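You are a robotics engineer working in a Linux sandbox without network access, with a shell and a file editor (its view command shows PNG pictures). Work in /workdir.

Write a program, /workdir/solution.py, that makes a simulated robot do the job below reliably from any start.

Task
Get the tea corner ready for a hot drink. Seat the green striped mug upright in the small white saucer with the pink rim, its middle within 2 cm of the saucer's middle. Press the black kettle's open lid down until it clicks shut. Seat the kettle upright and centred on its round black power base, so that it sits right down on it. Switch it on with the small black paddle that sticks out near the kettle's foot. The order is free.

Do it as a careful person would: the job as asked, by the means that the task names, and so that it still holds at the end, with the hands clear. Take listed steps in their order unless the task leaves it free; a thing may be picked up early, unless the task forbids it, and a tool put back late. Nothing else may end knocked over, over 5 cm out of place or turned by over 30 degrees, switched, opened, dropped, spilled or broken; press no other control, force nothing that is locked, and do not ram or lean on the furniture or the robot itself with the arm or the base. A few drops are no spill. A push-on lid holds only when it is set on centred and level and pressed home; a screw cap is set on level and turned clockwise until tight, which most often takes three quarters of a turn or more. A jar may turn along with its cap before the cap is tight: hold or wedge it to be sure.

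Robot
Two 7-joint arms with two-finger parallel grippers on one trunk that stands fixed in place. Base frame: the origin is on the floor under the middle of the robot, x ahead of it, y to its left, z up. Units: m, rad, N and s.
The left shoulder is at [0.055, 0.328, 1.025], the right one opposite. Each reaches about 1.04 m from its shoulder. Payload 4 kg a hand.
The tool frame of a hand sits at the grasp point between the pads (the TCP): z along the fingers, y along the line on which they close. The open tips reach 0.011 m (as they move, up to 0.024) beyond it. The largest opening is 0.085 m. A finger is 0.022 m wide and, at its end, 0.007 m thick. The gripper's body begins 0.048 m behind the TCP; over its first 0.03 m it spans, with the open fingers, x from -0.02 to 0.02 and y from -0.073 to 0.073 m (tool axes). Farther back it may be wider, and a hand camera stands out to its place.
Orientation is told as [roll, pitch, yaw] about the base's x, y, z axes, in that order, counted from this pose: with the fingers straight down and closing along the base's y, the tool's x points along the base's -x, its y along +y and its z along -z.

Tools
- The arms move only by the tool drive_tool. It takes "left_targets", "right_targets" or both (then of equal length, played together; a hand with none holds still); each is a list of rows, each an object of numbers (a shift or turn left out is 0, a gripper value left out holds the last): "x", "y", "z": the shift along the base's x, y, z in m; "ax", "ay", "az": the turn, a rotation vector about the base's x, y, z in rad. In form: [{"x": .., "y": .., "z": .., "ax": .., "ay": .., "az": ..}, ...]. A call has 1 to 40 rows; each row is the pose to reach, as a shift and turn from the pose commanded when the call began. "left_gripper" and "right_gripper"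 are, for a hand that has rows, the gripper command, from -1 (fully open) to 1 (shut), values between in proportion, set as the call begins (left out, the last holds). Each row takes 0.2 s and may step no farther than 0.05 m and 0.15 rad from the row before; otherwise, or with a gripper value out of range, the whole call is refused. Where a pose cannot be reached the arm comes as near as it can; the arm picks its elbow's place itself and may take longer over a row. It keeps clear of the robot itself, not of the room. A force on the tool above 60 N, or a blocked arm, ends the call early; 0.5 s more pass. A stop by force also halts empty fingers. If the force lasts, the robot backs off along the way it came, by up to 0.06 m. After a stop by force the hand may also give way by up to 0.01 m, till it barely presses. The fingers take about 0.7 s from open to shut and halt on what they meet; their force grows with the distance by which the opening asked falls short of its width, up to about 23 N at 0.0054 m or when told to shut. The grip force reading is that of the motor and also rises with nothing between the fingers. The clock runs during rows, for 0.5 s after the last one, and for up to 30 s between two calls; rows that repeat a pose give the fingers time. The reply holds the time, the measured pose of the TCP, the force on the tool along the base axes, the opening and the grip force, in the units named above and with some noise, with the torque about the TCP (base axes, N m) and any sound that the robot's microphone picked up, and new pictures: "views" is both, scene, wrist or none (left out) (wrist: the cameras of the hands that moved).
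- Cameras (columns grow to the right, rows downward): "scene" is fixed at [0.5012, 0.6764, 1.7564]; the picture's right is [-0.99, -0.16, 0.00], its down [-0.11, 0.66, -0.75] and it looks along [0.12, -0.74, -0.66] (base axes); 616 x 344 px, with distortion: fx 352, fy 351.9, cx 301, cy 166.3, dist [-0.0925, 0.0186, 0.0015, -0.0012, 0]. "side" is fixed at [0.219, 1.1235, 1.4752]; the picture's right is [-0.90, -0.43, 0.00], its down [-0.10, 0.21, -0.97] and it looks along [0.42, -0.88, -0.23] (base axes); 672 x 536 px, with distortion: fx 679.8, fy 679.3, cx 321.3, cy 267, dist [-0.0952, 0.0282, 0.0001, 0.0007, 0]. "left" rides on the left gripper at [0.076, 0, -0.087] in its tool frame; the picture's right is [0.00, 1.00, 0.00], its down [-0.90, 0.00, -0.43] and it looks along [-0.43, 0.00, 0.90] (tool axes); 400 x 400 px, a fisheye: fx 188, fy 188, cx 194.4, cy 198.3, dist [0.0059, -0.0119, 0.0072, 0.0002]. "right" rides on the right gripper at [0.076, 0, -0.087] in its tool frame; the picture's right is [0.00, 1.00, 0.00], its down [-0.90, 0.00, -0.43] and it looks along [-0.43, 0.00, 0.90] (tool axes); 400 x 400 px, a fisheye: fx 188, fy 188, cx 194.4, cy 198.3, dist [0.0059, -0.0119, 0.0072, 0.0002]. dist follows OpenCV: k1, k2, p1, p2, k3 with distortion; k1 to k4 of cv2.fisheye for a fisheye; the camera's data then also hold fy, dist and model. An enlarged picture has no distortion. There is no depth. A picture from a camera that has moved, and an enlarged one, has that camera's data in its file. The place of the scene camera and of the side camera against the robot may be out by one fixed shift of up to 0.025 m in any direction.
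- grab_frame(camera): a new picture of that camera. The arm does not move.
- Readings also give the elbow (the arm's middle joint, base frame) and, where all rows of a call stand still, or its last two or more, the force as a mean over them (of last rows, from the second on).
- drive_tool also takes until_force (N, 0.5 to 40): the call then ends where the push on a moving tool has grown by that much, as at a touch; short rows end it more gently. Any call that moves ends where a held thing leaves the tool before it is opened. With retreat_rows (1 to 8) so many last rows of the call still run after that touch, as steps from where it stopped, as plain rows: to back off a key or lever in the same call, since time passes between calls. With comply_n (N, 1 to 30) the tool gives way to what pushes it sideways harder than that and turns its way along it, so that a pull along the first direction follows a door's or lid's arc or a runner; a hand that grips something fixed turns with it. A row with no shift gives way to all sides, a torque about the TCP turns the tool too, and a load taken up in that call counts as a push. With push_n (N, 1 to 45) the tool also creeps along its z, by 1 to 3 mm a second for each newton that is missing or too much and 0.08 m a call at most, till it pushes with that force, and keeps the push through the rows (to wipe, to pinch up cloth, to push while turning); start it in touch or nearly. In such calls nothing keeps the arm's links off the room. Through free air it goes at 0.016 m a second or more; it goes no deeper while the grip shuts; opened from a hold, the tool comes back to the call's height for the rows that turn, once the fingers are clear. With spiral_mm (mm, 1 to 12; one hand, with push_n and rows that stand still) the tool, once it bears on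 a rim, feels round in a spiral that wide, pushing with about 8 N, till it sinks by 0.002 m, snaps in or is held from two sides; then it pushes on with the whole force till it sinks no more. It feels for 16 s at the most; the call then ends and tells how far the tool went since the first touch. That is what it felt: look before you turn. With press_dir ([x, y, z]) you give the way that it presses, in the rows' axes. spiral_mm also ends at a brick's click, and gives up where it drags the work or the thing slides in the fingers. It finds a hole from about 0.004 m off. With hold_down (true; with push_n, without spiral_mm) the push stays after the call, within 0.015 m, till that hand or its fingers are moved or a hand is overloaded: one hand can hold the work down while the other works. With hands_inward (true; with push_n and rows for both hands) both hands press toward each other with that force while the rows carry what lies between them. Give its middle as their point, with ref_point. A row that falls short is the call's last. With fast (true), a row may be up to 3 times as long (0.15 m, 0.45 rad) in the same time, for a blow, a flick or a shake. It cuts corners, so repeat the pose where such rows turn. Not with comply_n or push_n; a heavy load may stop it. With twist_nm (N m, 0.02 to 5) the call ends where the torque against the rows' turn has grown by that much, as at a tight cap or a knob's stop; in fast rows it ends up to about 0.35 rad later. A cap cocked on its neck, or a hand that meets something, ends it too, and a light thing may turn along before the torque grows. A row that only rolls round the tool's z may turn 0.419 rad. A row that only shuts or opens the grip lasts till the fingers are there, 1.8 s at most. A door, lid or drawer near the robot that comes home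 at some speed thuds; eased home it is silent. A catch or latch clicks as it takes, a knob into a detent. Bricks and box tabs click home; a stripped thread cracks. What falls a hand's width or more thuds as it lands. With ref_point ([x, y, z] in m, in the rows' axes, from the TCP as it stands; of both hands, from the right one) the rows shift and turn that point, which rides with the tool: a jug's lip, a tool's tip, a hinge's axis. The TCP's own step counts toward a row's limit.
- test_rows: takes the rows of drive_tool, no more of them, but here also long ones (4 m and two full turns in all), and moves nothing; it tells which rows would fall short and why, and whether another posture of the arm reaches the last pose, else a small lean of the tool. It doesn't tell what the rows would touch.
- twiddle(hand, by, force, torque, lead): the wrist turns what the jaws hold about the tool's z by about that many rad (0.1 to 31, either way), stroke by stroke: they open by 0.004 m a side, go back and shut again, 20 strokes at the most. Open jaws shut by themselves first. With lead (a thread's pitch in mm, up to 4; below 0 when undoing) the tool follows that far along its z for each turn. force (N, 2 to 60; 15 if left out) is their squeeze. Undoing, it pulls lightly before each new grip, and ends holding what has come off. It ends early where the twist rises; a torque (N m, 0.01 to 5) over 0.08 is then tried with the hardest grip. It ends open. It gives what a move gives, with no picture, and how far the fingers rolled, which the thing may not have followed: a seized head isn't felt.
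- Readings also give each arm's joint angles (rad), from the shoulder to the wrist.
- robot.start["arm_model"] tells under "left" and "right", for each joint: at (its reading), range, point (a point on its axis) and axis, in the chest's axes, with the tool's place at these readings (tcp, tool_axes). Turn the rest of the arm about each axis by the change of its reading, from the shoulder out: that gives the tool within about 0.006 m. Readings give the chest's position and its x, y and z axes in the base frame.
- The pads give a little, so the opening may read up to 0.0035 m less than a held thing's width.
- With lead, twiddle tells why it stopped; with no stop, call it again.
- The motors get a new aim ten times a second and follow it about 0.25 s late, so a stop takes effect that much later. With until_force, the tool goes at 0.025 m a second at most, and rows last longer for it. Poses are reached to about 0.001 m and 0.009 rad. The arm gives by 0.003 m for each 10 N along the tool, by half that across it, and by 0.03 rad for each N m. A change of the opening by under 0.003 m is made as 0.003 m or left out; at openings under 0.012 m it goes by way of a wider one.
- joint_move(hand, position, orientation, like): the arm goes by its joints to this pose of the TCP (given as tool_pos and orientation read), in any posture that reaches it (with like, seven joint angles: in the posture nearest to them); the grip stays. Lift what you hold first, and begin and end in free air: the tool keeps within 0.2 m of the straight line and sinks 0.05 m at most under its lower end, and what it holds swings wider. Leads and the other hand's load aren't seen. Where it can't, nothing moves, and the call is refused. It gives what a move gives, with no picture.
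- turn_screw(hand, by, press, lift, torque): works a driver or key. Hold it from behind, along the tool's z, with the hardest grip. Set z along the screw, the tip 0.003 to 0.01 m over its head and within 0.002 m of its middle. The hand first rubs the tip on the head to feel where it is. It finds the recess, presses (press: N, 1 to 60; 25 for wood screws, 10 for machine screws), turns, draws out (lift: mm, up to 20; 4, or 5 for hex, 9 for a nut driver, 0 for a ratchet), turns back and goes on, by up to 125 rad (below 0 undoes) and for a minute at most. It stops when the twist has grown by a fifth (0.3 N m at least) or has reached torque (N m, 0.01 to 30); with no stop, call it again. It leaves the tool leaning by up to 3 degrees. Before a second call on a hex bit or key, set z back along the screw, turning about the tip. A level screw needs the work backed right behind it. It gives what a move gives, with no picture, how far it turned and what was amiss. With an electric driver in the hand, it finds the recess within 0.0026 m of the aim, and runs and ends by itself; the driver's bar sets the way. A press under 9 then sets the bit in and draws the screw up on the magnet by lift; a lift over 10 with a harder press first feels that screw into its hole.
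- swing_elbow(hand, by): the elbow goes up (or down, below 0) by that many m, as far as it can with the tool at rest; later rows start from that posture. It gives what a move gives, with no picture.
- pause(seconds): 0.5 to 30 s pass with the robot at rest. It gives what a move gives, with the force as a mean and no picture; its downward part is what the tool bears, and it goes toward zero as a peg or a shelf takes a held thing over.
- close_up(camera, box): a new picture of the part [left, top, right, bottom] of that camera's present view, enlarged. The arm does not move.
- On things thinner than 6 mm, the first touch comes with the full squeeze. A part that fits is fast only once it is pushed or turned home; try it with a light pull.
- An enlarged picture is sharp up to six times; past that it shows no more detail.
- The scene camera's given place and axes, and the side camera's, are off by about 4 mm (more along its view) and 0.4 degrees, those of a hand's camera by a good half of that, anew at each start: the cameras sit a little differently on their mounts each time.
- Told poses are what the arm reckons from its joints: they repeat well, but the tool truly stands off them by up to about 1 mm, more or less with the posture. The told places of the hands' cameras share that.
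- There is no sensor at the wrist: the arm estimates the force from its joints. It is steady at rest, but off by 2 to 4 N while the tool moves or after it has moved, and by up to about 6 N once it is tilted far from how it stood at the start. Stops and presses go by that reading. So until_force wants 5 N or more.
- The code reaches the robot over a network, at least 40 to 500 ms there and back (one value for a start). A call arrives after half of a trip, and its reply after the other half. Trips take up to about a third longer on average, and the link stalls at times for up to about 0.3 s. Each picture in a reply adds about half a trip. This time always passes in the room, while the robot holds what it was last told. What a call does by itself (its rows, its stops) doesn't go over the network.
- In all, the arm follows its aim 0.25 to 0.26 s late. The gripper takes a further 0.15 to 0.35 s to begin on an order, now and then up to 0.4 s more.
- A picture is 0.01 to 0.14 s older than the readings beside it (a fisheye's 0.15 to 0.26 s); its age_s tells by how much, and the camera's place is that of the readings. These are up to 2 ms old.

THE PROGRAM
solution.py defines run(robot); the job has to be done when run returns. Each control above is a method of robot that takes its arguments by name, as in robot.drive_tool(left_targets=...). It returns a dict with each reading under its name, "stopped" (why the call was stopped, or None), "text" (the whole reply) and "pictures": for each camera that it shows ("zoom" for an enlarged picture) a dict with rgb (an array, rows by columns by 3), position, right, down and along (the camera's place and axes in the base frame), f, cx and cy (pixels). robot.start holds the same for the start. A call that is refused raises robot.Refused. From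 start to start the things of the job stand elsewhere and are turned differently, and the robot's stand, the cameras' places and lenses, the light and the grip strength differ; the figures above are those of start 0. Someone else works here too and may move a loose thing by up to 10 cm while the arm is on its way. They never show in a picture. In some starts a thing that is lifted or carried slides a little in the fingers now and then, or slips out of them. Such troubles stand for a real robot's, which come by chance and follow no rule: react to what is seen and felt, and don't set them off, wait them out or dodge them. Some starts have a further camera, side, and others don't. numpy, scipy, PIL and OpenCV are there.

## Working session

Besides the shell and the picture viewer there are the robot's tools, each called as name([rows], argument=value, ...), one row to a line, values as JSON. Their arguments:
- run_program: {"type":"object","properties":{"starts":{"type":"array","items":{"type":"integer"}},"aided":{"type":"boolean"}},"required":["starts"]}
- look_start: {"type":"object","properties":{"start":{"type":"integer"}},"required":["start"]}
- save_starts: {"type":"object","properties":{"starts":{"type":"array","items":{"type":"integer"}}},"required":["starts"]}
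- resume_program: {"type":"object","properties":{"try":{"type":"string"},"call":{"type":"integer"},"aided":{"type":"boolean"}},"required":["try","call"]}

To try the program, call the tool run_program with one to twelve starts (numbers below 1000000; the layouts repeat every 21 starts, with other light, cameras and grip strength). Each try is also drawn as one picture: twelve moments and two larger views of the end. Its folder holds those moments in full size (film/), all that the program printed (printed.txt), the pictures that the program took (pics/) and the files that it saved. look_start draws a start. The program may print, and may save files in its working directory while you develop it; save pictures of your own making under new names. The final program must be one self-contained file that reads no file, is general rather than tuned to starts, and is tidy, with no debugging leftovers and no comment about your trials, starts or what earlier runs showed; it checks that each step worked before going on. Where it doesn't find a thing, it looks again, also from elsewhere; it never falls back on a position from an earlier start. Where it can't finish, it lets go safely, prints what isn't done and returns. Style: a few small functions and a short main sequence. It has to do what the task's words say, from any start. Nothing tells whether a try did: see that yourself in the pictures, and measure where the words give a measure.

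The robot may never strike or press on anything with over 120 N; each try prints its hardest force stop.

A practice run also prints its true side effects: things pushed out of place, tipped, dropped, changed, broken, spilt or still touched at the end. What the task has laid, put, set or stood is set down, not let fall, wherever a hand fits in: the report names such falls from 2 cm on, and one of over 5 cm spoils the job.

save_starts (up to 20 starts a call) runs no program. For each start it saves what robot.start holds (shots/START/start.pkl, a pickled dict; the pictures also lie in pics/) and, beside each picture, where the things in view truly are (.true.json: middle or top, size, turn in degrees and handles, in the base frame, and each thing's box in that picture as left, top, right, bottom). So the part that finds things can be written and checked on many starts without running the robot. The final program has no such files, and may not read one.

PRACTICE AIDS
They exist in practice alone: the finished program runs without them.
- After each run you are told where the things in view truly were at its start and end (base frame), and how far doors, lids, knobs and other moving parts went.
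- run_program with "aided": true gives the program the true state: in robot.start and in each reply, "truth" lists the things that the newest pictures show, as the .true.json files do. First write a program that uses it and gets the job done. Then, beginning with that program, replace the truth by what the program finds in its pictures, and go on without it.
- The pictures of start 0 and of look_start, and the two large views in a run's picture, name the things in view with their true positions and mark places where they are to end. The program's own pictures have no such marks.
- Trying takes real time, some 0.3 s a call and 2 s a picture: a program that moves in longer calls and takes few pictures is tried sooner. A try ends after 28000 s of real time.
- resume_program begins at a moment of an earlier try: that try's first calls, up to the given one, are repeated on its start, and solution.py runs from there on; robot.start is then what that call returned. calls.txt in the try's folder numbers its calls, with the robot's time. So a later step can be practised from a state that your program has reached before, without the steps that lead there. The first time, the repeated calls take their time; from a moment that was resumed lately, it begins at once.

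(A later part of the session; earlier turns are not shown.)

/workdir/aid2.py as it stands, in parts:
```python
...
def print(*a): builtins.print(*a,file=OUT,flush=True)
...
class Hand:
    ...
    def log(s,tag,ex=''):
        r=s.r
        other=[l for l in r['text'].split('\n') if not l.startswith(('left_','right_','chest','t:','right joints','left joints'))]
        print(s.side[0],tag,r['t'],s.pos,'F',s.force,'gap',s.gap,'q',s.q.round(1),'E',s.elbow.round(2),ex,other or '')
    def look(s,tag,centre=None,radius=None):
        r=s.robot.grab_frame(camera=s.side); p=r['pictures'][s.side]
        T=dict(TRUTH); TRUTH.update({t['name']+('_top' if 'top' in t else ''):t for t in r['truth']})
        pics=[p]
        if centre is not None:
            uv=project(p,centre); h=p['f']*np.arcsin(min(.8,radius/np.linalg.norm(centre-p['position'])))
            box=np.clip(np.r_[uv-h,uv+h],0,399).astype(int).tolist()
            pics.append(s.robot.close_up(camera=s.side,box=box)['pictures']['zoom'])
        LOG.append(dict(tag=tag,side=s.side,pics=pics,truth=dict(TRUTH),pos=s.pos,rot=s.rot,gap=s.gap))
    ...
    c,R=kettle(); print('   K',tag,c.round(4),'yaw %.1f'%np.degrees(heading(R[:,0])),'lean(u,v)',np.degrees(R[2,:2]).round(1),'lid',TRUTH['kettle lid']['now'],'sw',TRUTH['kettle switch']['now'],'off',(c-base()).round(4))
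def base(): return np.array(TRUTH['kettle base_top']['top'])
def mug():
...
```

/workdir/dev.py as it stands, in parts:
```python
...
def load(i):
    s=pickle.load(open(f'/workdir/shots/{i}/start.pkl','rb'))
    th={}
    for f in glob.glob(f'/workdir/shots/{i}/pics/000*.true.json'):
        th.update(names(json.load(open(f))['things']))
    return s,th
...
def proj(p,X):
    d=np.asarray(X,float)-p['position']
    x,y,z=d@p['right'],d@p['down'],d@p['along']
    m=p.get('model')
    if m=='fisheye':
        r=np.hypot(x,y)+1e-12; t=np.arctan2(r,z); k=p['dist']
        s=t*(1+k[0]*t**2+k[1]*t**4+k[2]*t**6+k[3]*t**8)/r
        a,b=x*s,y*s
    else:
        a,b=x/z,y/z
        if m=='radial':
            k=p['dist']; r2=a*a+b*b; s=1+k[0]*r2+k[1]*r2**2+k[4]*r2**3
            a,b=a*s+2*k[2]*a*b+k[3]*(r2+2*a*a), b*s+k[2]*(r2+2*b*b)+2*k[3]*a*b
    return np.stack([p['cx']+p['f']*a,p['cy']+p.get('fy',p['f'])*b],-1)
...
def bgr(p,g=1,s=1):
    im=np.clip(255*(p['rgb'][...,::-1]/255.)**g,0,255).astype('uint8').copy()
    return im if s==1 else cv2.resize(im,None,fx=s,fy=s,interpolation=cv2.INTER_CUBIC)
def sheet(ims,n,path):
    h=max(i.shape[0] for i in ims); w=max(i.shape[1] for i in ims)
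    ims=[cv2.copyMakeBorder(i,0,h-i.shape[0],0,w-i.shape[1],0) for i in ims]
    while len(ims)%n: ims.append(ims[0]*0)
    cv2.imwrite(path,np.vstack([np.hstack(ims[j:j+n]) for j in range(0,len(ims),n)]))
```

run_program(starts=[16,17,20,1,18,7], aided=true)

```text
start 16: the program ran to its end; ended at 127 s after 86 calls; force stops 0; side effects: none; picture: runs/008_start16/film.png
truly, at the start (base frame, m): green mug middle [0.794, 0.398, 0.993], turned 180.0 degrees; rose saucer middle [0.857, 0.19, 0.955], turned 30.0 degrees; kettle lid middle [0.624, -0.019, 1.209], turned to 81.9 degrees (shut 0.0, open 82.0); kettle middle [0.641, -0.004, 1.047], turned -139.0 degrees; kettle base top [0.776, -0.26, 0.962], turned 12.0 degrees; kettle switch middle [0.562, 0.051, 0.967], turned to -0.0 degrees (shut 0.0, open 14.0); kettle base middle [0.776, -0.26, 0.956], turned 82.0 degrees
truly, at the end (base frame, m): green mug middle [0.839, 0.188, 1.0], turned -174.0 degrees; rose saucer middle [0.858, 0.19, 0.955], turned 31.0 degrees; kettle lid middle [0.795, -0.265, 1.174], turned to -0.0 degrees (shut 0.0, open 82.0); kettle middle [0.773, -0.288, 1.069], turned -130.0 degrees; kettle switch middle [0.682, -0.252, 0.982], turned to 14.0 degrees (shut 0.0, open 14.0)
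truly, parts that move: kettle lid turns from 0 (shut) to 82 (open) degrees: 81.9 at the start, -0 to 81.9 on the way, -0 at the end; kettle switch turns from 0 (shut) to 14 (open) degrees: -0 at the start, -0 to 14 on the way, 14 at the end; pull-out table slides from 0 (shut) to 340 (open) mm: 0 at the start, 0 to 0 on the way, 0 at the end; strip lamp switch turns from 0 (shut) to 18 (open) degrees: 0 at the start, 0 to 0 on the way, 0 at the end; odds drawer slides from 0 (shut) to 350 (open) mm: 0 at the start, 0 to 0 on the way, 0 at the end; tea box lid turns from 0 (shut) to 92 (open) degrees: -0 at the start, -0 to -0 on the way, -0 at the end; egg cup drawer slides from 0 (shut) to 350 (open) mm: 0 at the start, 0 to 0 on the way, 0 at the end; bread bin lid turns from 0 (shut) to 78 (open) degrees: -0 at the start, -0 to -0 on the way, -0 at the end

start 17: the program ran to its end; ended at 158 s after 85 calls; force stops 0; side effects: none; picture: runs/008_start17/film.png
truly, at the start (base frame, m): green mug middle [0.759, 0.39, 0.993], turned 180.0 degrees; rose saucer middle [0.815, -0.026, 0.955], turned 0.0 degrees; kettle lid middle [0.628, -0.004, 1.209], turned to 81.9 degrees (shut 0.0, open 82.0); kettle middle [0.627, -0.026, 1.047], turned 87.0 degrees; kettle base top [0.731, -0.381, 0.962], turned -64.0 degrees; kettle switch middle [0.721, -0.007, 0.967], turned to -0.0 degrees (shut 0.0, open 14.0); kettle base middle [0.731, -0.381, 0.956], turned 6.0 degrees
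truly, at the end (base frame, m): green mug middle [0.799, -0.027, 1.0], turned -177.0 degrees; rose saucer middle [0.816, -0.026, 0.955], turned 0.0 degrees; kettle lid middle [0.725, -0.384, 1.17], turned to -0.0 degrees (shut 0.0, open 82.0); kettle middle [0.702, -0.374, 1.064], turned 157.0 degrees; kettle base top [0.732, -0.38, 0.962], turned -62.0 degrees; kettle switch middle [0.717, -0.281, 0.973], turned to 14.0 degrees (shut 0.0, open 14.0)
truly, parts that move: kettle lid turns from 0 (shut) to 82 (open) degrees: 81.9 at the start, -0 to 81.9 on the way, -0 at the end; kettle switch turns from 0 (shut) to 14 (open) degrees: -0 at the start, -0 to 14 on the way, 14 at the end; strip lamp switch turns from 0 (shut) to 18 (open) degrees: 0 at the start, 0 to 0 on the way, 0 at the end; pull-out table slides from 0 (shut) to 340 (open) mm: 0 at the start, 0 to 0 on the way, 0 at the end; odds drawer slides from 0 (shut) to 350 (open) mm: 0 at the start, 0 to 0 on the way, 0 at the end; egg cup drawer slides from 0 (shut) to 350 (open) mm: 0 at the start, 0 to 0 on the way, 0 at the end; tea box lid turns from 0 (shut) to 92 (open) degrees: -0 at the start, -0 to -0 on the way, -0 at the end; bread bin lid turns from 0 (shut) to 78 (open) degrees: -0 at the start, -0 to -0 on the way, -0 at the end

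start 20: the program ran to its end; ended at 132 s after 85 calls; force stops 0; side effects: none; picture: runs/008_start20/film.png
truly, at the start (base frame, m): green mug middle [0.823, 0.279, 0.993], turned 180.0 degrees; rose saucer middle [0.769, 0.052, 0.955], turned 139.0 degrees; kettle lid middle [0.568, -0.155, 1.209], turned to 81.9 degrees (shut 0.0, open 82.0); kettle middle [0.568, -0.177, 1.047], turned 88.0 degrees; kettle base top [0.746, -0.42, 0.962], turned -150.0 degrees; kettle switch middle [0.662, -0.156, 0.967], turned to -0.0 degrees (shut 0.0, open 14.0); kettle base middle [0.746, -0.42, 0.956], turned -80.0 degrees
truly, at the end (base frame, m): green mug middle [0.751, 0.052, 1.0], turned 179.0 degrees; rose saucer middle [0.77, 0.052, 0.955], turned 139.0 degrees; kettle lid middle [0.744, -0.421, 1.17], turned to -0.0 degrees (shut 0.0, open 82.0); kettle middle [0.72, -0.412, 1.063], turned 159.0 degrees; kettle base top [0.746, -0.42, 0.962], turned -150.0 degrees; kettle switch middle [0.73, -0.316, 0.983], turned to 0.0 degrees (shut 0.0, open 14.0)
truly, parts that move: kettle lid turns from 0 (shut) to 82 (open) degrees: 81.9 at the start, -0 to 81.9 on the way, -0 at the end; kettle switch turns from 0 (shut) to 14 (open) degrees: -0 at the start, -0 to -0 on the way, 0 at the end; pull-out table slides from 0 (shut) to 340 (open) mm: 0 at the start, 0 to 0 on the way, 0 at the end; odds drawer slides from 0 (shut) to 350 (open) mm: 0 at the start, 0 to 0 on the way, 0 at the end; tea box lid turns from 0 (shut) to 92 (open) degrees: -0 at the start, -0 to -0 on the way, -0 at the end; egg cup drawer slides from 0 (shut) to 350 (open) mm: 0 at the start, 0 to 0 on the way, 0 at the end; bread bin lid turns from 0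 (shut) to 78 (open) degrees: -0 at the start, -0 to -0 on the way, -0 at the end

start 1: the program ran to its end; ended at 154 s after 84 calls; force stops 0; side effects: none; picture: runs/008_start1/film.png
truly, at the start (base frame, m): green mug middle [0.612, 0.385, 0.993], turned 180.0 degrees; rose saucer middle [0.716, 0.235, 0.955], turned -20.0 degrees; kettle lid middle [0.578, 0.036, 1.209], turned to 81.9 degrees (shut 0.0, open 82.0); kettle middle [0.6, 0.035, 1.047], turned 176.0 degrees; kettle base top [0.76, -0.209, 0.962], turned 127.0 degrees; kettle switch middle [0.582, 0.13, 0.967], turned to -0.0 degrees (shut 0.0, open 14.0); kettle base middle [0.76, -0.209, 0.956], turned -163.0 degrees
truly, at the end (base frame, m): green mug middle [0.698, 0.235, 1.0], turned -180.0 degrees; rose saucer middle [0.717, 0.235, 0.955], turned -20.0 degrees; kettle lid middle [0.757, -0.209, 1.17], turned to -0.0 degrees (shut 0.0, open 82.0); kettle middle [0.733, -0.2, 1.063], turned 160.0 degrees; kettle base top [0.76, -0.209, 0.962], turned 127.0 degrees; kettle switch middle [0.742, -0.105, 0.974], turned to 14.0 degrees (shut 0.0, open 14.0)
truly, parts that move: kettle lid turns from 0 (shut) to 82 (open) degrees: 81.9 at the start, -0 to 81.9 on the way, -0 at the end; kettle switch turns from 0 (shut) to 14 (open) degrees: -0 at the start, -0 to 14 on the way, 14 at the end; pull-out table slides from 0 (shut) to 340 (open) mm: 0 at the start, 0 to 0 on the way, 0 at the end; strip lamp switch turns from 0 (shut) to 18 (open) degrees: 0 at the start, 0 to 0 on the way, 0 at the end; odds drawer slides from 0 (shut) to 350 (open) mm: 0 at the start, 0 to 0 on the way, 0 at the end; tea box lid turns from 0 (shut) to 92 (open) degrees: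 -0 at the start, -0 to -0 on the way, -0 at the end; egg cup drawer slides from 0 (shut) to 350 (open) mm: 0 at the start, 0 to 0 on the way, 0 at the end; bread bin lid turns from 0 (shut) to 78 (open) degrees: -0 at the start, -0 to -0 on the way, -0 at the end

start 18: the program ran to its end; ended at 139 s after 85 calls; force stops 0; side effects: none; picture: runs/008_start18/film.png
truly, at the start (base frame, m): green mug middle [0.65, 0.397, 0.993], turned 180.0 degrees; rose saucer middle [0.747, 0.167, 0.955], turned -165.0 degrees; kettle lid middle [0.606, -0.103, 1.209], turned to 81.9 degrees (shut 0.0, open 82.0); kettle middle [0.623, -0.088, 1.047], turned -140.0 degrees; kettle base top [0.767, -0.397, 0.962], turned 90.0 degrees; kettle switch middle [0.544, -0.033, 0.967], turned to -0.0 degrees (shut 0.0, open 14.0); kettle base middle [0.767, -0.397, 0.956], turned 160.0 degrees
truly, at the end (base frame, m): green mug middle [0.73, 0.166, 1.0], turned -178.0 degrees; rose saucer middle [0.748, 0.167, 0.955], turned -165.0 degrees; kettle lid middle [0.765, -0.399, 1.17], turned to -0.0 degrees (shut 0.0, open 82.0); kettle middle [0.748, -0.418, 1.063], turned -129.0 degrees; kettle base top [0.767, -0.397, 0.962], turned 90.0 degrees; kettle switch middle [0.662, -0.378, 0.974], turned to 14.0 degrees (shut 0.0, open 14.0)
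truly, parts that move: kettle lid turns from 0 (shut) to 82 (open) degrees: 81.9 at the start, -0 to 81.9 on the way, -0 at the end; kettle switch turns from 0 (shut) to 14 (open) degrees: -0 at the start, -0 to 14 on the way, 14 at the end; pull-out table slides from 0 (shut) to 340 (open) mm: 0 at the start, 0 to 0 on the way, 0 at the end; odds drawer slides from 0 (shut) to 350 (open) mm: 0 at the start, 0 to 0 on the way, 0 at the end; egg cup drawer slides from 0 (shut) to 350 (open) mm: 0 at the start, 0 to 0 on the way, 0 at the end; tea box lid turns from 0 (shut) to 92 (open) degrees: -0 at the start, -0 to -0 on the way, -0 at the end; bread bin lid turns from 0 (shut) to 78 (open) degrees: -0 at the start, -0 to -0 on the way, -0 at the end; cutlery drawer slides from 0 (shut) to 350 (open) mm: 0 at the start, 0 to 0 on the way, 0 at the end

start 7: the program ran to its end; ended at 140 s after 86 calls; force stops 0; side effects: none; picture: runs/008_start7/film.png
truly, at the start (base frame, m): green mug middle [0.597, 0.369, 0.993], turned 180.0 degrees; rose saucer middle [0.608, 0.103, 0.955], turned -165.0 degrees; kettle lid middle [0.626, -0.127, 1.209], turned to 81.9 degrees (shut 0.0, open 82.0); kettle middle [0.644, -0.14, 1.047], turned 145.0 degrees; kettle base top [0.69, -0.379, 0.962], turned -66.0 degrees; kettle switch middle [0.677, -0.049, 0.967], turned to -0.0 degrees (shut 0.0, open 14.0); kettle base middle [0.69, -0.379, 0.956], turned 4.0 degrees
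truly, at the end (base frame, m): green mug middle [0.59, 0.103, 1.0], turned -180.0 degrees; rose saucer middle [0.608, 0.103, 0.955], turned -165.0 degrees; kettle lid middle [0.687, -0.379, 1.17], turned to -0.0 degrees (shut 0.0, open 82.0); kettle middle [0.663, -0.37, 1.063], turned 160.0 degrees; kettle base top [0.69, -0.379, 0.962], turned -66.0 degrees; kettle switch middle [0.671, -0.275, 0.974], turned to 14.0 degrees (shut 0.0, open 14.0); kettle base middle [0.69, -0.379, 0.956], turned 4.0 degrees
truly, parts that move: kettle lid turns from 0 (shut) to 82 (open) degrees: 81.9 at the start, -0 to 81.9 on the way, -0 at the end; kettle switch turns from 0 (shut) to 14 (open) degrees: -0 at the start, -0 to 14 on the way, 14 at the end; pull-out table slides from 0 (shut) to 340 (open) mm: 0 at the start, 0 to 0 on the way, 0 at the end; strip lamp switch turns from 0 (shut) to 18 (open) degrees: 0 at the start, 0 to 0 on the way, 0 at the end; odds drawer slides from 0 (shut) to 350 (open) mm: 0 at the start, 0 to 0 on the way, 0 at the end; egg cup drawer slides from 0 (shut) to 350 (open) mm: 0 at the start, 0 to 0 on the way, 0 at the end; tea box lid turns from 0 (shut) to 92 (open) degrees: -0 at the start, -0 to -0 on the way, -0 at the end; bread bin lid turns from 0 (shut) to 78 (open) degrees: -0 at the start, -0 to -0 on the way, -0 at the end
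```

```bash
cd /workdir && cat > kl.py <<'E'
import sys,re
for f in sys.argv[1:]:
    print('==',f); gap=F=''
    for l in open(f+'/log.txt'):
        m=re.search(r'F (\[.*?\]) gap (\S+)',l)
        if m and l[0]=='r': F,gap=m.groups()
        if l.startswith('   K') and l.split()[1] in ('shut','lift','hover','hover2','down','open','seated'):
            print(l.split()[1],'gap',gap,'F',F,re.sub(r'\s+',' ',re.sub(r'lid .* off','off',l[l.index('yaw'):])))
        if 'out of reach' in l or (l.split()[1] in('press','spress')):
            print('   ',l.split()[0],l.split()[1],m.group(1),re.sub(r'.*as far as the arm can','',l[l.index(' E ')+22:]).strip()[:110])
E
python3 kl.py runs/008_start*
```

```text
== runs/008_start1
    l press [3.4 1.2 7.3] 
    l press [ 4.9  0.1 11.1] 'heard: click']
shut gap 0.0368 F [-2.9 -0.6  1.1] yaw 174.9 lean(u,v) [-3.4 0.4] off [-0.1311 0.241 -0.0128] 
lift gap 0.0368 F [  0.2   0.2 -12.1] yaw 175.6 lean(u,v) [-4.8 -0.1] off [-0.1268 0.2434 0.0305] 
hover gap 0.0368 F [ -0.4   0.1 -12.8] yaw 160.0 lean(u,v) [0. 0.] off [ 0.0003 -0.0009 0.0245] 
hover2 gap 0.0368 F [ -0.1  -0.1 -12. ] yaw 160.0 lean(u,v) [0. 0.] off [0.0003 0.0011 0.0155] 
down gap 0.0368 F [-0.9  0.3 -5.6] yaw 159.9 lean(u,v) [-1. -0.1] off [ 0.001 -0.0002 0.0001] 
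open gap 0.0589 F [-1.9  0.   3.2] yaw 160.0 lean(u,v) [0. 0.] off [ 0.0003 -0.0009 -0.0015] 
seated gap 0.0589 F [-1.8 -0.9  1.5] yaw 160.0 lean(u,v) [0. 0.] off [ 0.0003 -0.0009 -0.0015] 
    r spre [1.7 2.  1. ] : row 23 (row 23: joint 4 at its end (1 is at the shoulder); short by 0.005 m and 0.052 rad)']
    r spress [ 0.8 -0.5  2.9] miss 0.0097 ['heard: click', "stopped in row 21 (right hand): the force on the tool changed by as much as was 
    r rest [1.3 0.6 0.7] : row 4 (row 4: joint 4 at its end (1 is at the shoulder); short by 0.02 m and 0.0 rad)']
== runs/008_start16
    r press [5.5 0.4 4. ] 
    r press [ 4.8 -1.3 11.7] 
    r press [ 7.9  1.  15.4] ['heard: click']
shut gap 0.0363 F [ 1.4 -3.9 -0.9] yaw -137.3 lean(u,v) [-3.7 -0.6] off [-0.114 0.2767 -0.0125] 
lift gap 0.0363 F [  3.9   0.3 -14.7] yaw -138.7 lean(u,v) [-6.1 0.1] off [-0.1066 0.2782 0.0339] 
hover gap 0.0343 F [  3.7  -2.1 -11.3] yaw -128.4 lean(u,v) [-3. 0.2] off [-0.0037 0.0156 0.0232] 
hover2 gap 0.0339 F [  2.3  -2.6 -13.1] yaw -130.0 lean(u,v) [-0.1 -0.5] off [-0.0041 0.0054 0.0148] 
down gap 0.0331 F [ 3.  -2.8 -9.5] yaw -129.1 lean(u,v) [-1.9 0.1] off [0. 0.0038 0.0062] 
open gap 0.0558 F [ 3.7 -0.1 -1.7] yaw -129.1 lean(u,v) [ 2. -0.5] off [-0.0005 0.0035 0.004 ] 
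seated gap 0.0554 F [ 2.5 -2.7 -2.1] yaw -130.8 lean(u,v) [ 3.4 -0.7] off [-0.0012 0.0022 0.0031] 
    r spress [ 1.4 -1.2  3.2] miss 0.0049 ['heard: click', "stopped in row 20 (right hand): the force on the tool changed by as much as was 
== runs/008_start17
    l press [-0.7 -0.2  4.1] 
    l press [-0.7 -0.4 12.1] 
    l press [-0.2  0.5 16.6] 'heard: click']
shut gap 0.038 F [0.4 1.2 0. ] yaw 84.2 lean(u,v) [-2.1 -0.5] off [-0.1082 0.3273 -0.0144] 
lift gap 0.038 F [ -0.8  -2.1 -14.7] yaw 84.7 lean(u,v) [-3.9 -0.2] off [-0.1081 0.3223 0.0284] 
hover gap 0.0208 F [1.2 0.4 3.3] yaw 173.4 lean(u,v) [-22.4 -3.3] off [0.0443 0.0569 0.0263] 
hover2 gap 0.0224 F [  1.3  -0.7 -12.1] yaw 160.4 lean(u,v) [3.7 0.1] off [-0.0042 0.0025 0.0038] 
down gap 0.0232 F [ -0.4  -0.8 -10.9] yaw 157.3 lean(u,v) [-0.1 1.2] off [-0.0027 -0.0082 0.0004] 
open gap 0.0456 F [-0.4 -1.2  0.4] yaw 156.4 lean(u,v) [-0.3 0.5] off [-0.0035 -0.0068 -0.0004] 
seated gap 0.0456 F [0.5 0.2 0.5] yaw 156.4 lean(u,v) [-0.3 0.5] off [-0.0035 -0.0068 -0.0004] 
    r spress [-2.7 -1.6  7.4] miss 0.0081 ['heard: click']
== runs/008_start18
    r press [ 2.  -0.8  3.7] 
    r press [2.6 0.2 8.8] ['heard: click']
shut gap 0.0372 F [-1.9 -3.  -1.1] yaw -139.5 lean(u,v) [-3. -0.5] off [-0.1219 0.328 -0.0138] 
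lift gap 0.0431 F [  1.2  -5.  -16.1] yaw -141.5 lean(u,v) [ 1.9 -0.7] off [-0.1282 0.3198 0.0101] 
hover gap 0.0428 F [  0.6  -2.6 -17.6] yaw -129.3 lean(u,v) [-0.6 -0.9] off [-0.002 0.0032 0.0225] 
hover2 gap 0.0428 F [ -1.2  -4.6 -15.2] yaw -130.0 lean(u,v) [0. 0.] off [-0.0004 -0.0008 0.0185] 
down gap 0.0424 F [-1.9 -4.7 -7.9] yaw -129.9 lean(u,v) [-0.9 -0.3] off [ 0.0002 0.0017 -0. ] 
open gap 0.0648 F [ 0.5 -3.6  1.7] yaw -129.0 lean(u,v) [0. 0.] off [-0.0007 0.0015 -0.0015] 
seated gap 0.0648 F [ 0.5 -4.7 -1.7] yaw -129.0 lean(u,v) [0. 0.] off [-0.0007 0.0015 -0.0015] 
    r spress [-0.2 -1.8 -0.2] miss 0.0098 ['heard: click', "stopped in row 20 (right hand): the force on the tool changed by as much as was 
== runs/008_start20
    l press [-1.8 -3.2  5.9] 
    l press [-0.5 -4.2 12.8] 
    l press [ 0.5 -6.1 19.6] 'heard: click']
shut gap 0.0384 F [0.6 3.  0.7] yaw 86.3 lean(u,v) [-1.6 -0.3] off [-0.1802 0.215 -0.0152] 
lift gap 0.0384 F [  0.    0.7 -13.3] yaw 86.8 lean(u,v) [-3.4 -0.3] off [-0.1791 0.2102 0.0278] 
hover gap 0.038 F [  1.3  -0.1 -13.8] yaw 160.6 lean(u,v) [-0.4 -1. ] off [0.0016 0.002 0.0255] 
hover2 gap 0.0376 F [  1.2   0.4 -14.3] yaw 160.7 lean(u,v) [-0.7 0.2] off [0.0006 0.0007 0.0156] 
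down gap 0.0376 F [ 1.   0.4 -6.2] yaw 159.0 lean(u,v) [0. 0.] off [ 0.0001 -0.0014 -0.0005] 
open gap 0.0596 F [-1.2  0.9 -0.2] yaw 159.0 lean(u,v) [0. 0.] off [ 0.0011 -0.0024 -0.0015] 
seated gap 0.06 F [0.6 0.5 1. ] yaw 159.0 lean(u,v) [0. 0.] off [ 0.0011 -0.0024 -0.0015] 
    r spre [-2.   0.4  0.2] : row 18 (row 18: joint 5, 7 at its end (1 is at the shoulder); short by 0.01 m and 0.105 rad)']
    r sA [-1.1  0.2  0.9] : row 12 (row 12: joint 7 at its end (1 is at the shoulder); short by 0.014 m and 0.052 rad)']
    r spress [-0.8  0.7  0.2] : row 11 (row 11: joint 7 at its end (1 is at the shoulder); short by 0.004 m and 0.017 rad)']
    r sA [-1.7  1.   0.3] : row 1 (row 1: joint 7 at its end (1 is at the shoulder); short by 0.007 m and 0.035 rad)']
    r sB [-0.4  0.8 -0.9] : row 1 (row 1: joint 7 at its end (1 is at the shoulder); short by 0.027 m and 0.017 rad)']
    r rest [-1.6  0.5 -1. ] : row 1 (row 1: joint 7 at its end (1 is at the shoulder); short by 0.03 m and 0.017 rad)']
== runs/008_start7
    l press [ 2.9 -1.4  4.2] 
    l press [ 3.6 -2.7  9.3] 
    l press [ 4.4 -3.4 14.9] 
    l press [ 6.9 -4.8 18.9] 'heard: click']
shut gap 0.0383 F [ 1.3 -2.1  1.4] yaw 144.0 lean(u,v) [-2.1 0.3] off [-0.0228 0.2226 -0.0145] 
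lift gap 0.0383 F [  0.5  -1.4 -12.4] yaw 144.8 lean(u,v) [-3.1 -0.1] off [-0.0201 0.2235 0.0265] 
hover gap 0.0389 F [  2.4  -1.6 -14.3] yaw 161.0 lean(u,v) [0. 0.] off [0.0014 0.0016 0.0245] 
hover2 gap 0.0389 F [ -0.1  -0.8 -11.9] yaw 159.0 lean(u,v) [0. 0.] off [ 0.0001 -0.0014 0.0155] 
down gap 0.0389 F [ 1.5  1.  -7.4] yaw 160.0 lean(u,v) [0. 0.] off [-0.0007 0.0001 -0.0005] 
open gap 0.0608 F [ 0.4 -0.8  0.4] yaw 160.0 lean(u,v) [0. 0.] off [ 0.0003 -0.0009 -0.0015] 
seated gap 0.0613 F [ 1.1 -0.4  1. ] yaw 160.0 lean(u,v) [0. 0.] off [ 0.0003 -0.0009 -0.0015] 
    r spress [ 0.5 -0.4  2.5] miss 0.0096 ['heard: click', "stopped in row 20 (right hand): the force on the tool changed by as much as was 
```

```bash
cd /workdir && for s in 17 20 16 1 7; do echo == $s; grep -E "^r (survey|wpre|lift|carry|carry2|out|spre|rest) " runs/008_start$s/log.txt | sed -e 's/F \[[^]]*\]//' | cut -c1-140; done; python3 - <<'E'
import pickle,cv2
from dev import *
ims=[]
for s in (16,17):
    L=pickle.load(open(f'runs/008_start{s}/log.pkl','rb'))
    for e in L:
        if e['tag'] in ('hover','down','seated') and e['side']=='left' or e['tag']=='spre' and e['side']=='right':
            im=bgr(e['pics'][0],.7); cv2.putText(im,f"{s} {e['tag']}",(2,14),0,.5,(0,255,255),1); ims.append(im)
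            print(s,e['tag'],e['truth']['kettle base_top']['top'],e['truth']['kettle']['centre'],e['truth']['kettle']['tilt'])
sheet(ims,4,'v/a.png')
E
```

```text
== 17
r survey 13.1 [ 0.359  -0.2994  1.2399]  gap 0.0852 q [ 0.7 -0.8  0.2  2.1  0.4  0.8 -0.3] E [-0.16 -0.51  1.33] miss 0.0012 
r wpre 42.2 [0.5363 0.0705 1.0903]  gap 0.0852 q [ 1.   0.6 -0.2  1.8  1.7  1.3 -1.8] E [ 0.19 -0.13  1.37] miss 0.0006 
r lift 55.7 [0.6331 0.0633 1.1091]  gap 0.038 q [ 0.9  0.6 -0.2  1.6  1.8  1.1 -1.6] E [ 0.23 -0.15  1.36] miss 0.0013 
r carry 63.8 [ 0.6247 -0.3125  1.0497]  gap 0.0208 q [-1.1  1.1 -1.4  1.5  0.1  0.9  1.7] E [ 0.22 -0.67  1.22] miss 0.0708 ['stopped in row
r carry2 73.1 [ 0.6256 -0.3442  1.0898]  gap 0.0224 q [-1.1  1.  -1.5  1.3  0.2  1.1  1.1] E [ 0.22 -0.65  1.25] miss 0.0051 
r out 85.3 [ 0.5845 -0.4161  1.1344]  gap 0.0456 q [-1.3  1.  -1.5  1.3  0.1  1.2  1.2] E [ 0.16 -0.67  1.26] miss 0.0008 
r spre 95.9 [ 0.661  -0.2346  1.1087]  gap 0.0 q [ 0.2  0.5 -0.5  1.3  0.9  1.3 -1.5] E [ 0.26 -0.3   1.39] miss 0.0010 
r rest 111.7 [ 0.3605 -0.3004  1.239 ]  gap 0.0852 q [ 0.5 -0.7  0.2  2.1  0.2  0.8 -0.1] E [-0.18 -0.47  1.34] miss 0.0012 
r rest 156.5 [ 0.3603 -0.2999  1.2396]  gap 0.0852 q [ 0.5 -0.7  0.2  2.1  0.3  0.8 -0.1] E [-0.18 -0.48  1.34] miss 0.0005 
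== 20
r survey 11.8 [ 0.3591 -0.2997  1.2403]  gap 0.0852 q [ 0.6 -0.8  0.2  2.1  0.4  0.8 -0.3] E [-0.17 -0.51  1.33] miss 0.0010 
r wpre 36.1 [ 0.4741 -0.0834  1.0899]  gap 0.0852 q [ 0.8  0.3 -0.5  2.3  1.8  1.4 -2. ] E [ 0.16 -0.24  1.42] miss 0.0008 
r lift 46.8 [ 0.5713 -0.0875  1.1092]  gap 0.0384 q [ 0.6  0.4 -0.4  2.1  2.   1.1 -1.9] E [ 0.18 -0.26  1.42] miss 0.0012 
r carry 56.6 [ 0.6374 -0.3827  1.1145]  gap 0.038 q [-1.   1.1 -1.1  1.2  2.6 -1.3 -0.9] E [ 0.23 -0.65  1.24] miss 0.0011 
r carry2 61.6 [ 0.6373 -0.3805  1.1037]  gap 0.0376 q [-1.1  1.1 -1.1  1.2  2.6 -1.3 -0.9] E [ 0.23 -0.65  1.24] miss 0.0015 
r out 71.3 [ 0.6061 -0.4737  1.1088]  gap 0.06 q [-1.1  1.1 -1.   1.   2.7 -1.5 -0.9] E [ 0.21 -0.67  1.23] miss 0.0031 
r spre 81.4 [ 0.6517 -0.3363  1.2403]  gap 0.0 q [ 0.1  0.1  0.1  1.6  3.1 -0.5 -3.1] E [ 0.08 -0.33  1.45] miss 0.1473 ['right hand out of 
r rest 95.9 [ 0.7137 -0.3044  1.04  ]  gap 0.0852 q [ 0.8  1.4  2.2  1.4  1.6 -1.6 -3.1] E [ 0.36 -0.04  1.08] miss 0.4064 ['right hand out 
r rest 131.9 [ 0.3598 -0.2998  1.239 ]  gap 0.0852 q [ 1.6  0.7  3.1  2.1  2.1 -1.8 -1.6] E [ 0.08 -0.06  1.35] miss 0.0010 
== 16
r survey 11.7 [ 0.3592 -0.3002  1.2403]  gap 0.085 q [ 0.7 -0.8  0.2  2.1  0.4  0.8 -0.3] E [-0.16 -0.51  1.33] miss 0.0009 
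r wpre 38.6 [0.509  0.0117 1.0903]  gap 0.085 q [ 1.5  1.   0.7  1.1  0.7  1.6 -2.4] E [0.11 0.02 1.25] miss 0.0009 
r lift 48.7 [ 0.5732 -0.064   1.1091]  gap 0.0363 q [ 1.4  0.9  0.7  1.2  0.8  1.4 -2.5] E [ 0.14 -0.01  1.29] miss 0.0023 
r carry 52.8 [ 0.7019 -0.3466  1.1123]  gap 0.0343 q [ 1.   0.7  1.   1.8  1.4  0.6 -2.7] E [ 0.21 -0.1   1.34] miss 0.0009 
r carry2 58.5 [ 0.7075 -0.3547  1.1096]  gap 0.0339 q [ 1.   0.7  0.9  1.7  1.3  0.6 -2.6] E [ 0.22 -0.1   1.34] miss 0.0005 
r out 68.2 [ 0.6398 -0.2911  1.1175]  gap 0.0554 q [ 1.2  0.6  0.9  1.8  1.2  0.8 -2.6] E [ 0.16 -0.09  1.36] miss 0.0019 
r spre 77.5 [ 0.6092 -0.2594  1.1133]  gap 0.0 q [ 0.6  0.1  0.6  1.8 -0.2  0.6  0.1] E [ 0.11 -0.3   1.44] miss 0.0016 
r rest 89.3 [ 0.359  -0.2994  1.2397]  gap 0.085 q [ 0.5 -0.7  0.2  2.1  0.2  0.8 -0.1] E [-0.18 -0.48  1.34] miss 0.0012 
r rest 127.0 [ 0.3596 -0.3001  1.2389]  gap 0.085 q [ 0.6 -0.8  0.2  2.1  0.3  0.8 -0.2] E [-0.17 -0.5   1.33] miss 0.0012 
== 1
r survey 13.0 [ 0.3594 -0.2997  1.2406]  gap 0.0851 q [-0.6 -0.6  0.   2.1 -0.8  1.1  1. ] E [-0.15 -0.19  1.36] miss 0.0009 
r wpre 39.8 [ 0.5043 -0.0563  1.0895]  gap 0.0851 q [-0.   0.5  0.1  1.9 -1.5  1.5  3. ] E [ 0.27 -0.34  1.39] miss 0.0012 
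r lift 53.9 [0.5107 0.0411 1.109 ]  gap 0.0368 q [ 0.2  0.5  0.   1.8 -1.6  1.3  2.8] E [ 0.26 -0.3   1.39] miss 0.0023 
r carry 58.5 [ 0.6523 -0.1727  1.1136]  gap 0.0368 q [-0.2  0.6  0.2  1.5 -1.5  1.5  2.6] E [ 0.31 -0.38  1.36] miss 0.0012 
r carry2 64.8 [ 0.6526 -0.1711  1.1043]  gap 0.0368 q [-0.1  0.7  0.2  1.5 -1.5  1.5  2.7] E [ 0.32 -0.37  1.36] miss 0.0015 
r out 77.1 [ 0.6212 -0.2652  1.1062]  gap 0.0589 q [-0.3  0.7  0.2  1.5 -1.4  1.6  2.7] E [ 0.31 -0.42  1.35] miss 0.0052 
r spre 89.4 [ 0.682  -0.0673  1.2401]  gap 0.0 q [ 0.7  0.9  0.9  0.1 -0.1  1.9 -0.9] E [ 0.31 -0.12  1.29] miss 0.1316 ['right hand out of 
r rest 106.4 [ 0.6601 -0.0472  1.2272]  gap 0.0851 q [ 0.8  0.9  0.9  0.  -0.2  1.9 -1. ] E [ 0.31 -0.1   1.28] miss 0.3926 ['right hand out
r rest 152.4 [ 0.359  -0.3001  1.24  ]  gap 0.0851 q [-2.6  0.7 -2.8  2.1  0.2  0.8 -0. ] E [-0.19 -0.46  1.34] miss 0.0010 
== 7
r survey 12.8 [ 0.3593 -0.3001  1.239 ]  gap 0.0853 q [ 0.7 -0.8  0.2  2.1  0.4  0.8 -0.3] E [-0.17 -0.51  1.33] miss 0.0012 
r wpre 39.0 [ 0.5144 -0.1688  1.0908]  gap 0.0853 q [ 1.9 -1.   1.5  2.3  1.  -0.1  0.6] E [ 0.18 -0.67  1.25] miss 0.0006 
r lift 51.0 [ 0.5704 -0.0879  1.1086]  gap 0.0383 q [ 2.2 -0.8  1.7  2.2  0.9 -0.3  0.6] E [ 0.24 -0.57  1.32] miss 0.0004 
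r carry 55.4 [ 0.5836 -0.3427  1.1134]  gap 0.0389 q [ 2.  -1.6  1.   1.5  0.7  1.2  1.3] E [ 0.23 -0.71  1.01] miss 0.0012 
r carry2 62.4 [ 0.5824 -0.3412  1.1042]  gap 0.0389 q [ 2.  -1.6  1.   1.6  0.7  1.1  1.3] E [ 0.23 -0.72  1.  ] miss 0.0018 
r out 73.8 [ 0.5491 -0.4337  1.1071]  gap 0.0613 q [ 1.9 -1.7  1.   1.4  0.6  1.4  1.4] E [ 0.19 -0.73  0.99] miss 0.0030 
r spre 84.7 [ 0.6135 -0.2326  1.1082]  gap 0.0 q [ 1.   0.4  0.7  1.5  0.4  1.  -1.1] E [ 0.16 -0.2   1.41] miss 0.0005 
r rest 99.6 [ 0.3597 -0.3009  1.2391]  gap 0.0853 q [ 1.3 -0.9  0.2  2.1  0.9  1.2 -0.9] E [-0.02 -0.64  1.3 ] miss 0.0013 
r rest 139.0 [ 0.3591 -0.3003  1.2405]  gap 0.0853 q [ 1.3 -0.9  0.2  2.1  0.9  1.2 -0.9] E [-0.02 -0.64  1.3 ] miss 0.0011 ['stops so far: 
16 hover [0.782, -0.268, 0.962] [0.757, -0.279, 1.086] 3
16 down [0.786, -0.274, 0.962] [0.766, -0.295, 1.07] 2
16 seated [0.786, -0.274, 0.962] [0.771, -0.29, 1.069] 4
16 spre [0.786, -0.274, 0.962] [0.771, -0.29, 1.069] 4
17 hover [0.732, -0.38, 0.962] [0.709, -0.322, 1.071] 23
17 down [0.732, -0.38, 0.962] [0.703, -0.375, 1.065] 1
17 seated [0.732, -0.38, 0.962] [0.702, -0.374, 1.064] 1
17 spre [0.732, -0.38, 0.962] [0.702, -0.374, 1.064] 1
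```

View /workdir/v/a.png

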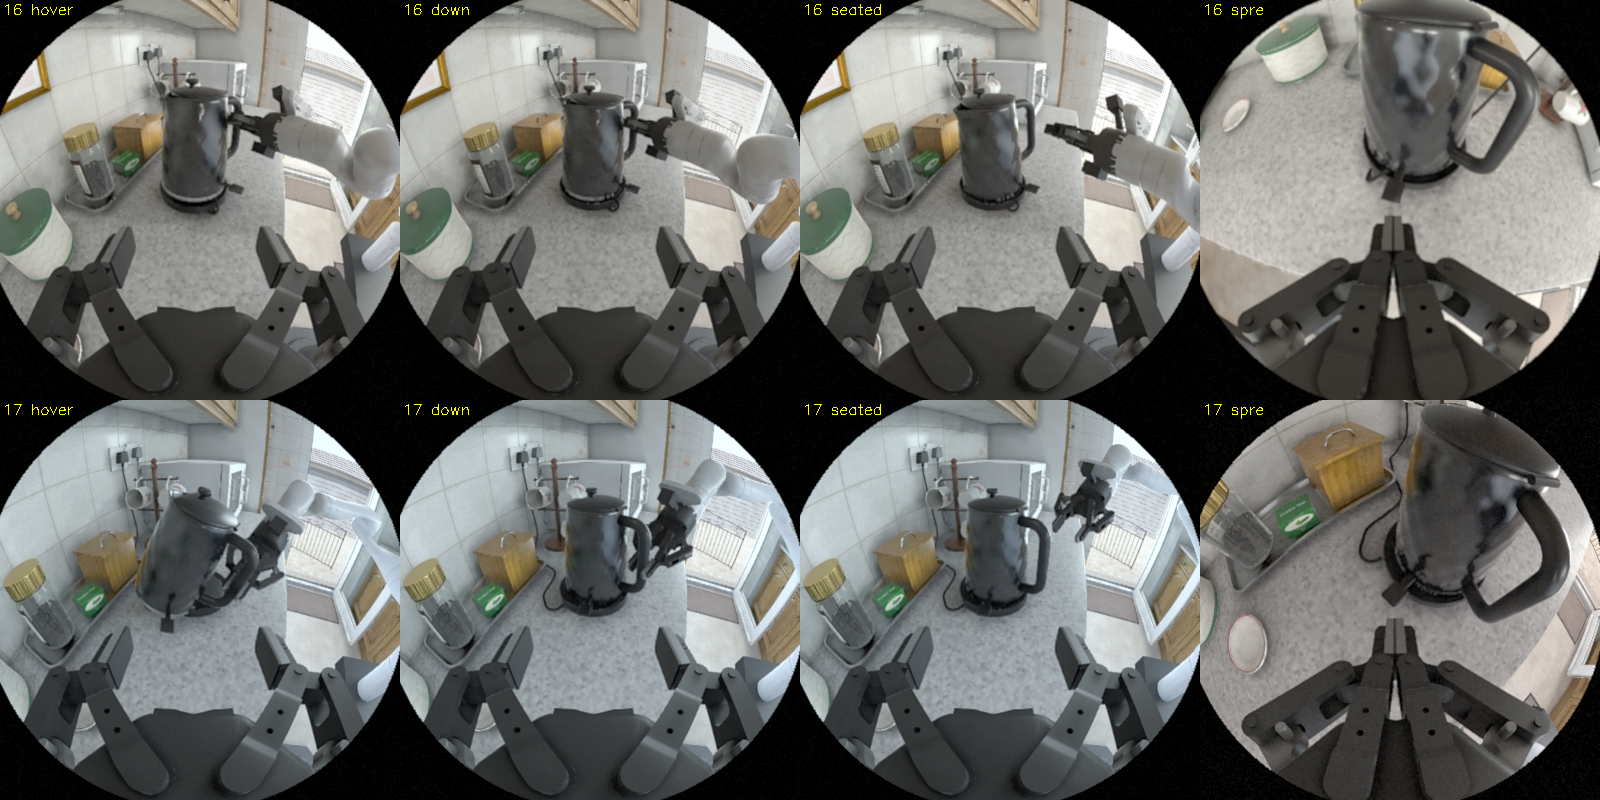

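```bash
cd /workdir && grep "^r carry " runs/008_start17/log.txt | cut -c130-700; python3 - <<'E'
import pickle,cv2
from dev import *
ims=[]
for r,tags in (('008_start16',[('survey','right'),('lidpre','right'),('wpre','right'),('lift','right'),('hover','left'),('seated','left')]),('007_start16',[('survey','right'),('lidpre','right')])):
    L=pickle.load(open(f'runs/{r}/log.pkl','rb'))
    for e in L:
        if (e['tag'],e['side']) in tags:
            p=e['pics'][0]; b=e['truth']['kettle base_top']['top']; u,v=proj(p,b)
            im=cv2.getRectSubPix(bgr(p,.6),(130,130),(float(u),float(v-10))); im=cv2.resize(im,(390,390),interpolation=cv2.INTER_CUBIC)
            cv2.putText(im,f"{r} {e['tag']}",(2,14),0,.5,(0,255,255),1); ims.append(im)
sheet(ims,4,'v/a.png')
E
```

```text
ss 0.0708 ['stopped in row 25 (right hand): the held thing left the tool; the commanded pose is now the measured one']
```

View /workdir/v/a.png

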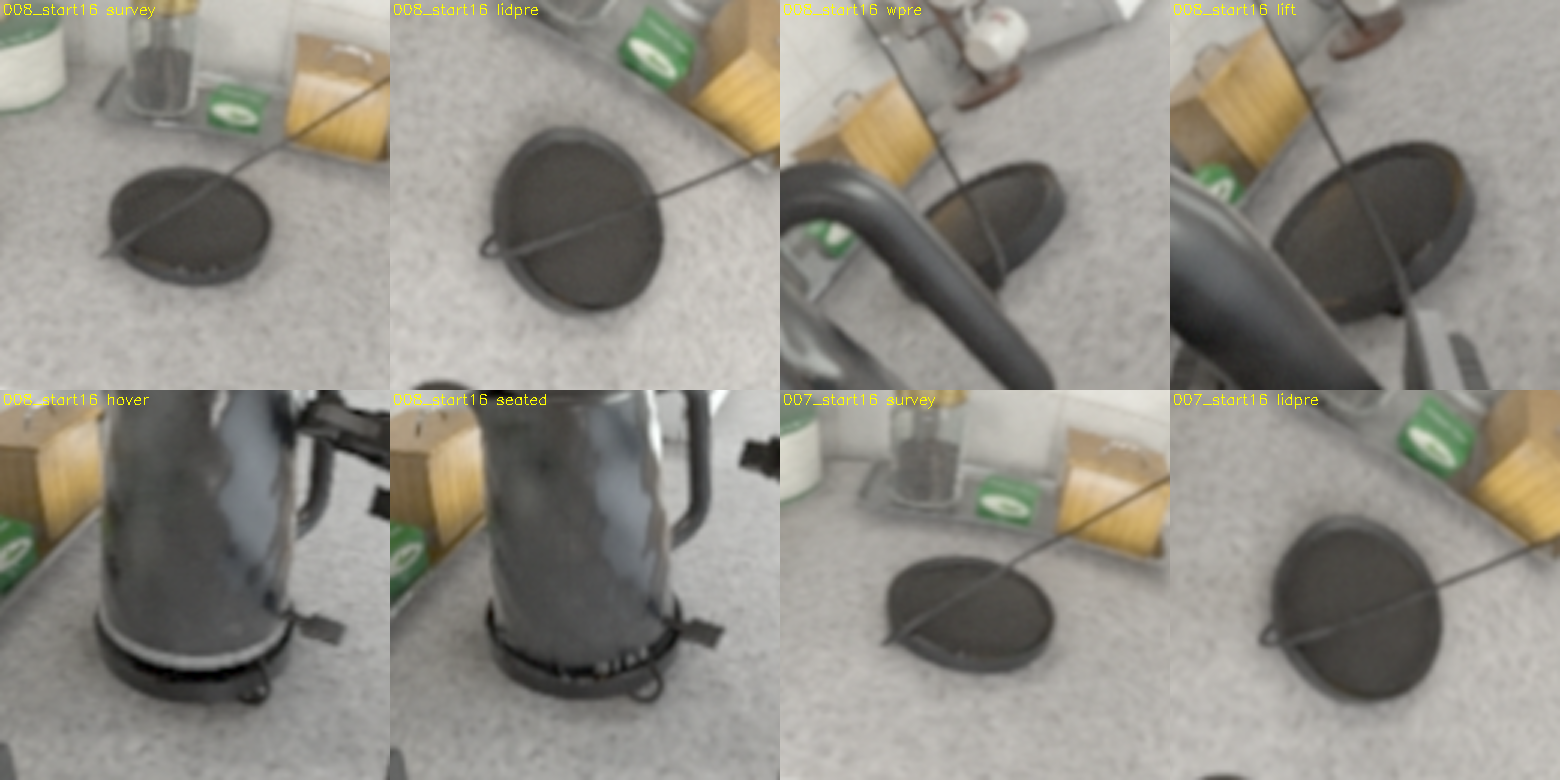

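```bash
cd /workdir && sed -n '20,36p' runs/008_start17/calls.txt | cut -c1-150; python3 - <<'E'
import cv2
from dev import *
ims=[]
for s in range(21):
    st,th=load(s); b=th['kettle base_top']['top'] if 'kettle base_top' in th else None
    best=None
    for k,p in st['pictures'].items():
        if k!='scene' or b is None: continue
        u,v=proj(p,b); d=np.linalg.norm(b-p['position']); h=int(p['f']*.2/d)
        im=cv2.getRectSubPix(bgr(p,.6),(2*h,2*h),(float(u),float(v))); im=cv2.resize(im,(200,200),interpolation=cv2.INTER_CUBIC)
        cv2.putText(im,f"{s}",(2,14),0,.5,(0,255,255),1); ims.append(im)
sheet(ims,7,'v/a.png')
E
```

```text
20 42.6 s grab_frame
21 43.1 s grab_frame
22 48.1 s drive_tool
23 48.5 s grab_frame
24 49.0 s grab_frame
25 51.8 s drive_tool
26 52.2 s grab_frame
27 55.7 s drive_tool
28 56.1 s grab_frame
29 56.6 s grab_frame
30 63.8 s drive_tool
31 68.0 s drive_tool
32 68.4 s grab_frame
33 68.9 s grab_frame
34 73.1 s drive_tool
35 73.4 s grab_frame
36 74.0 s grab_frame
```

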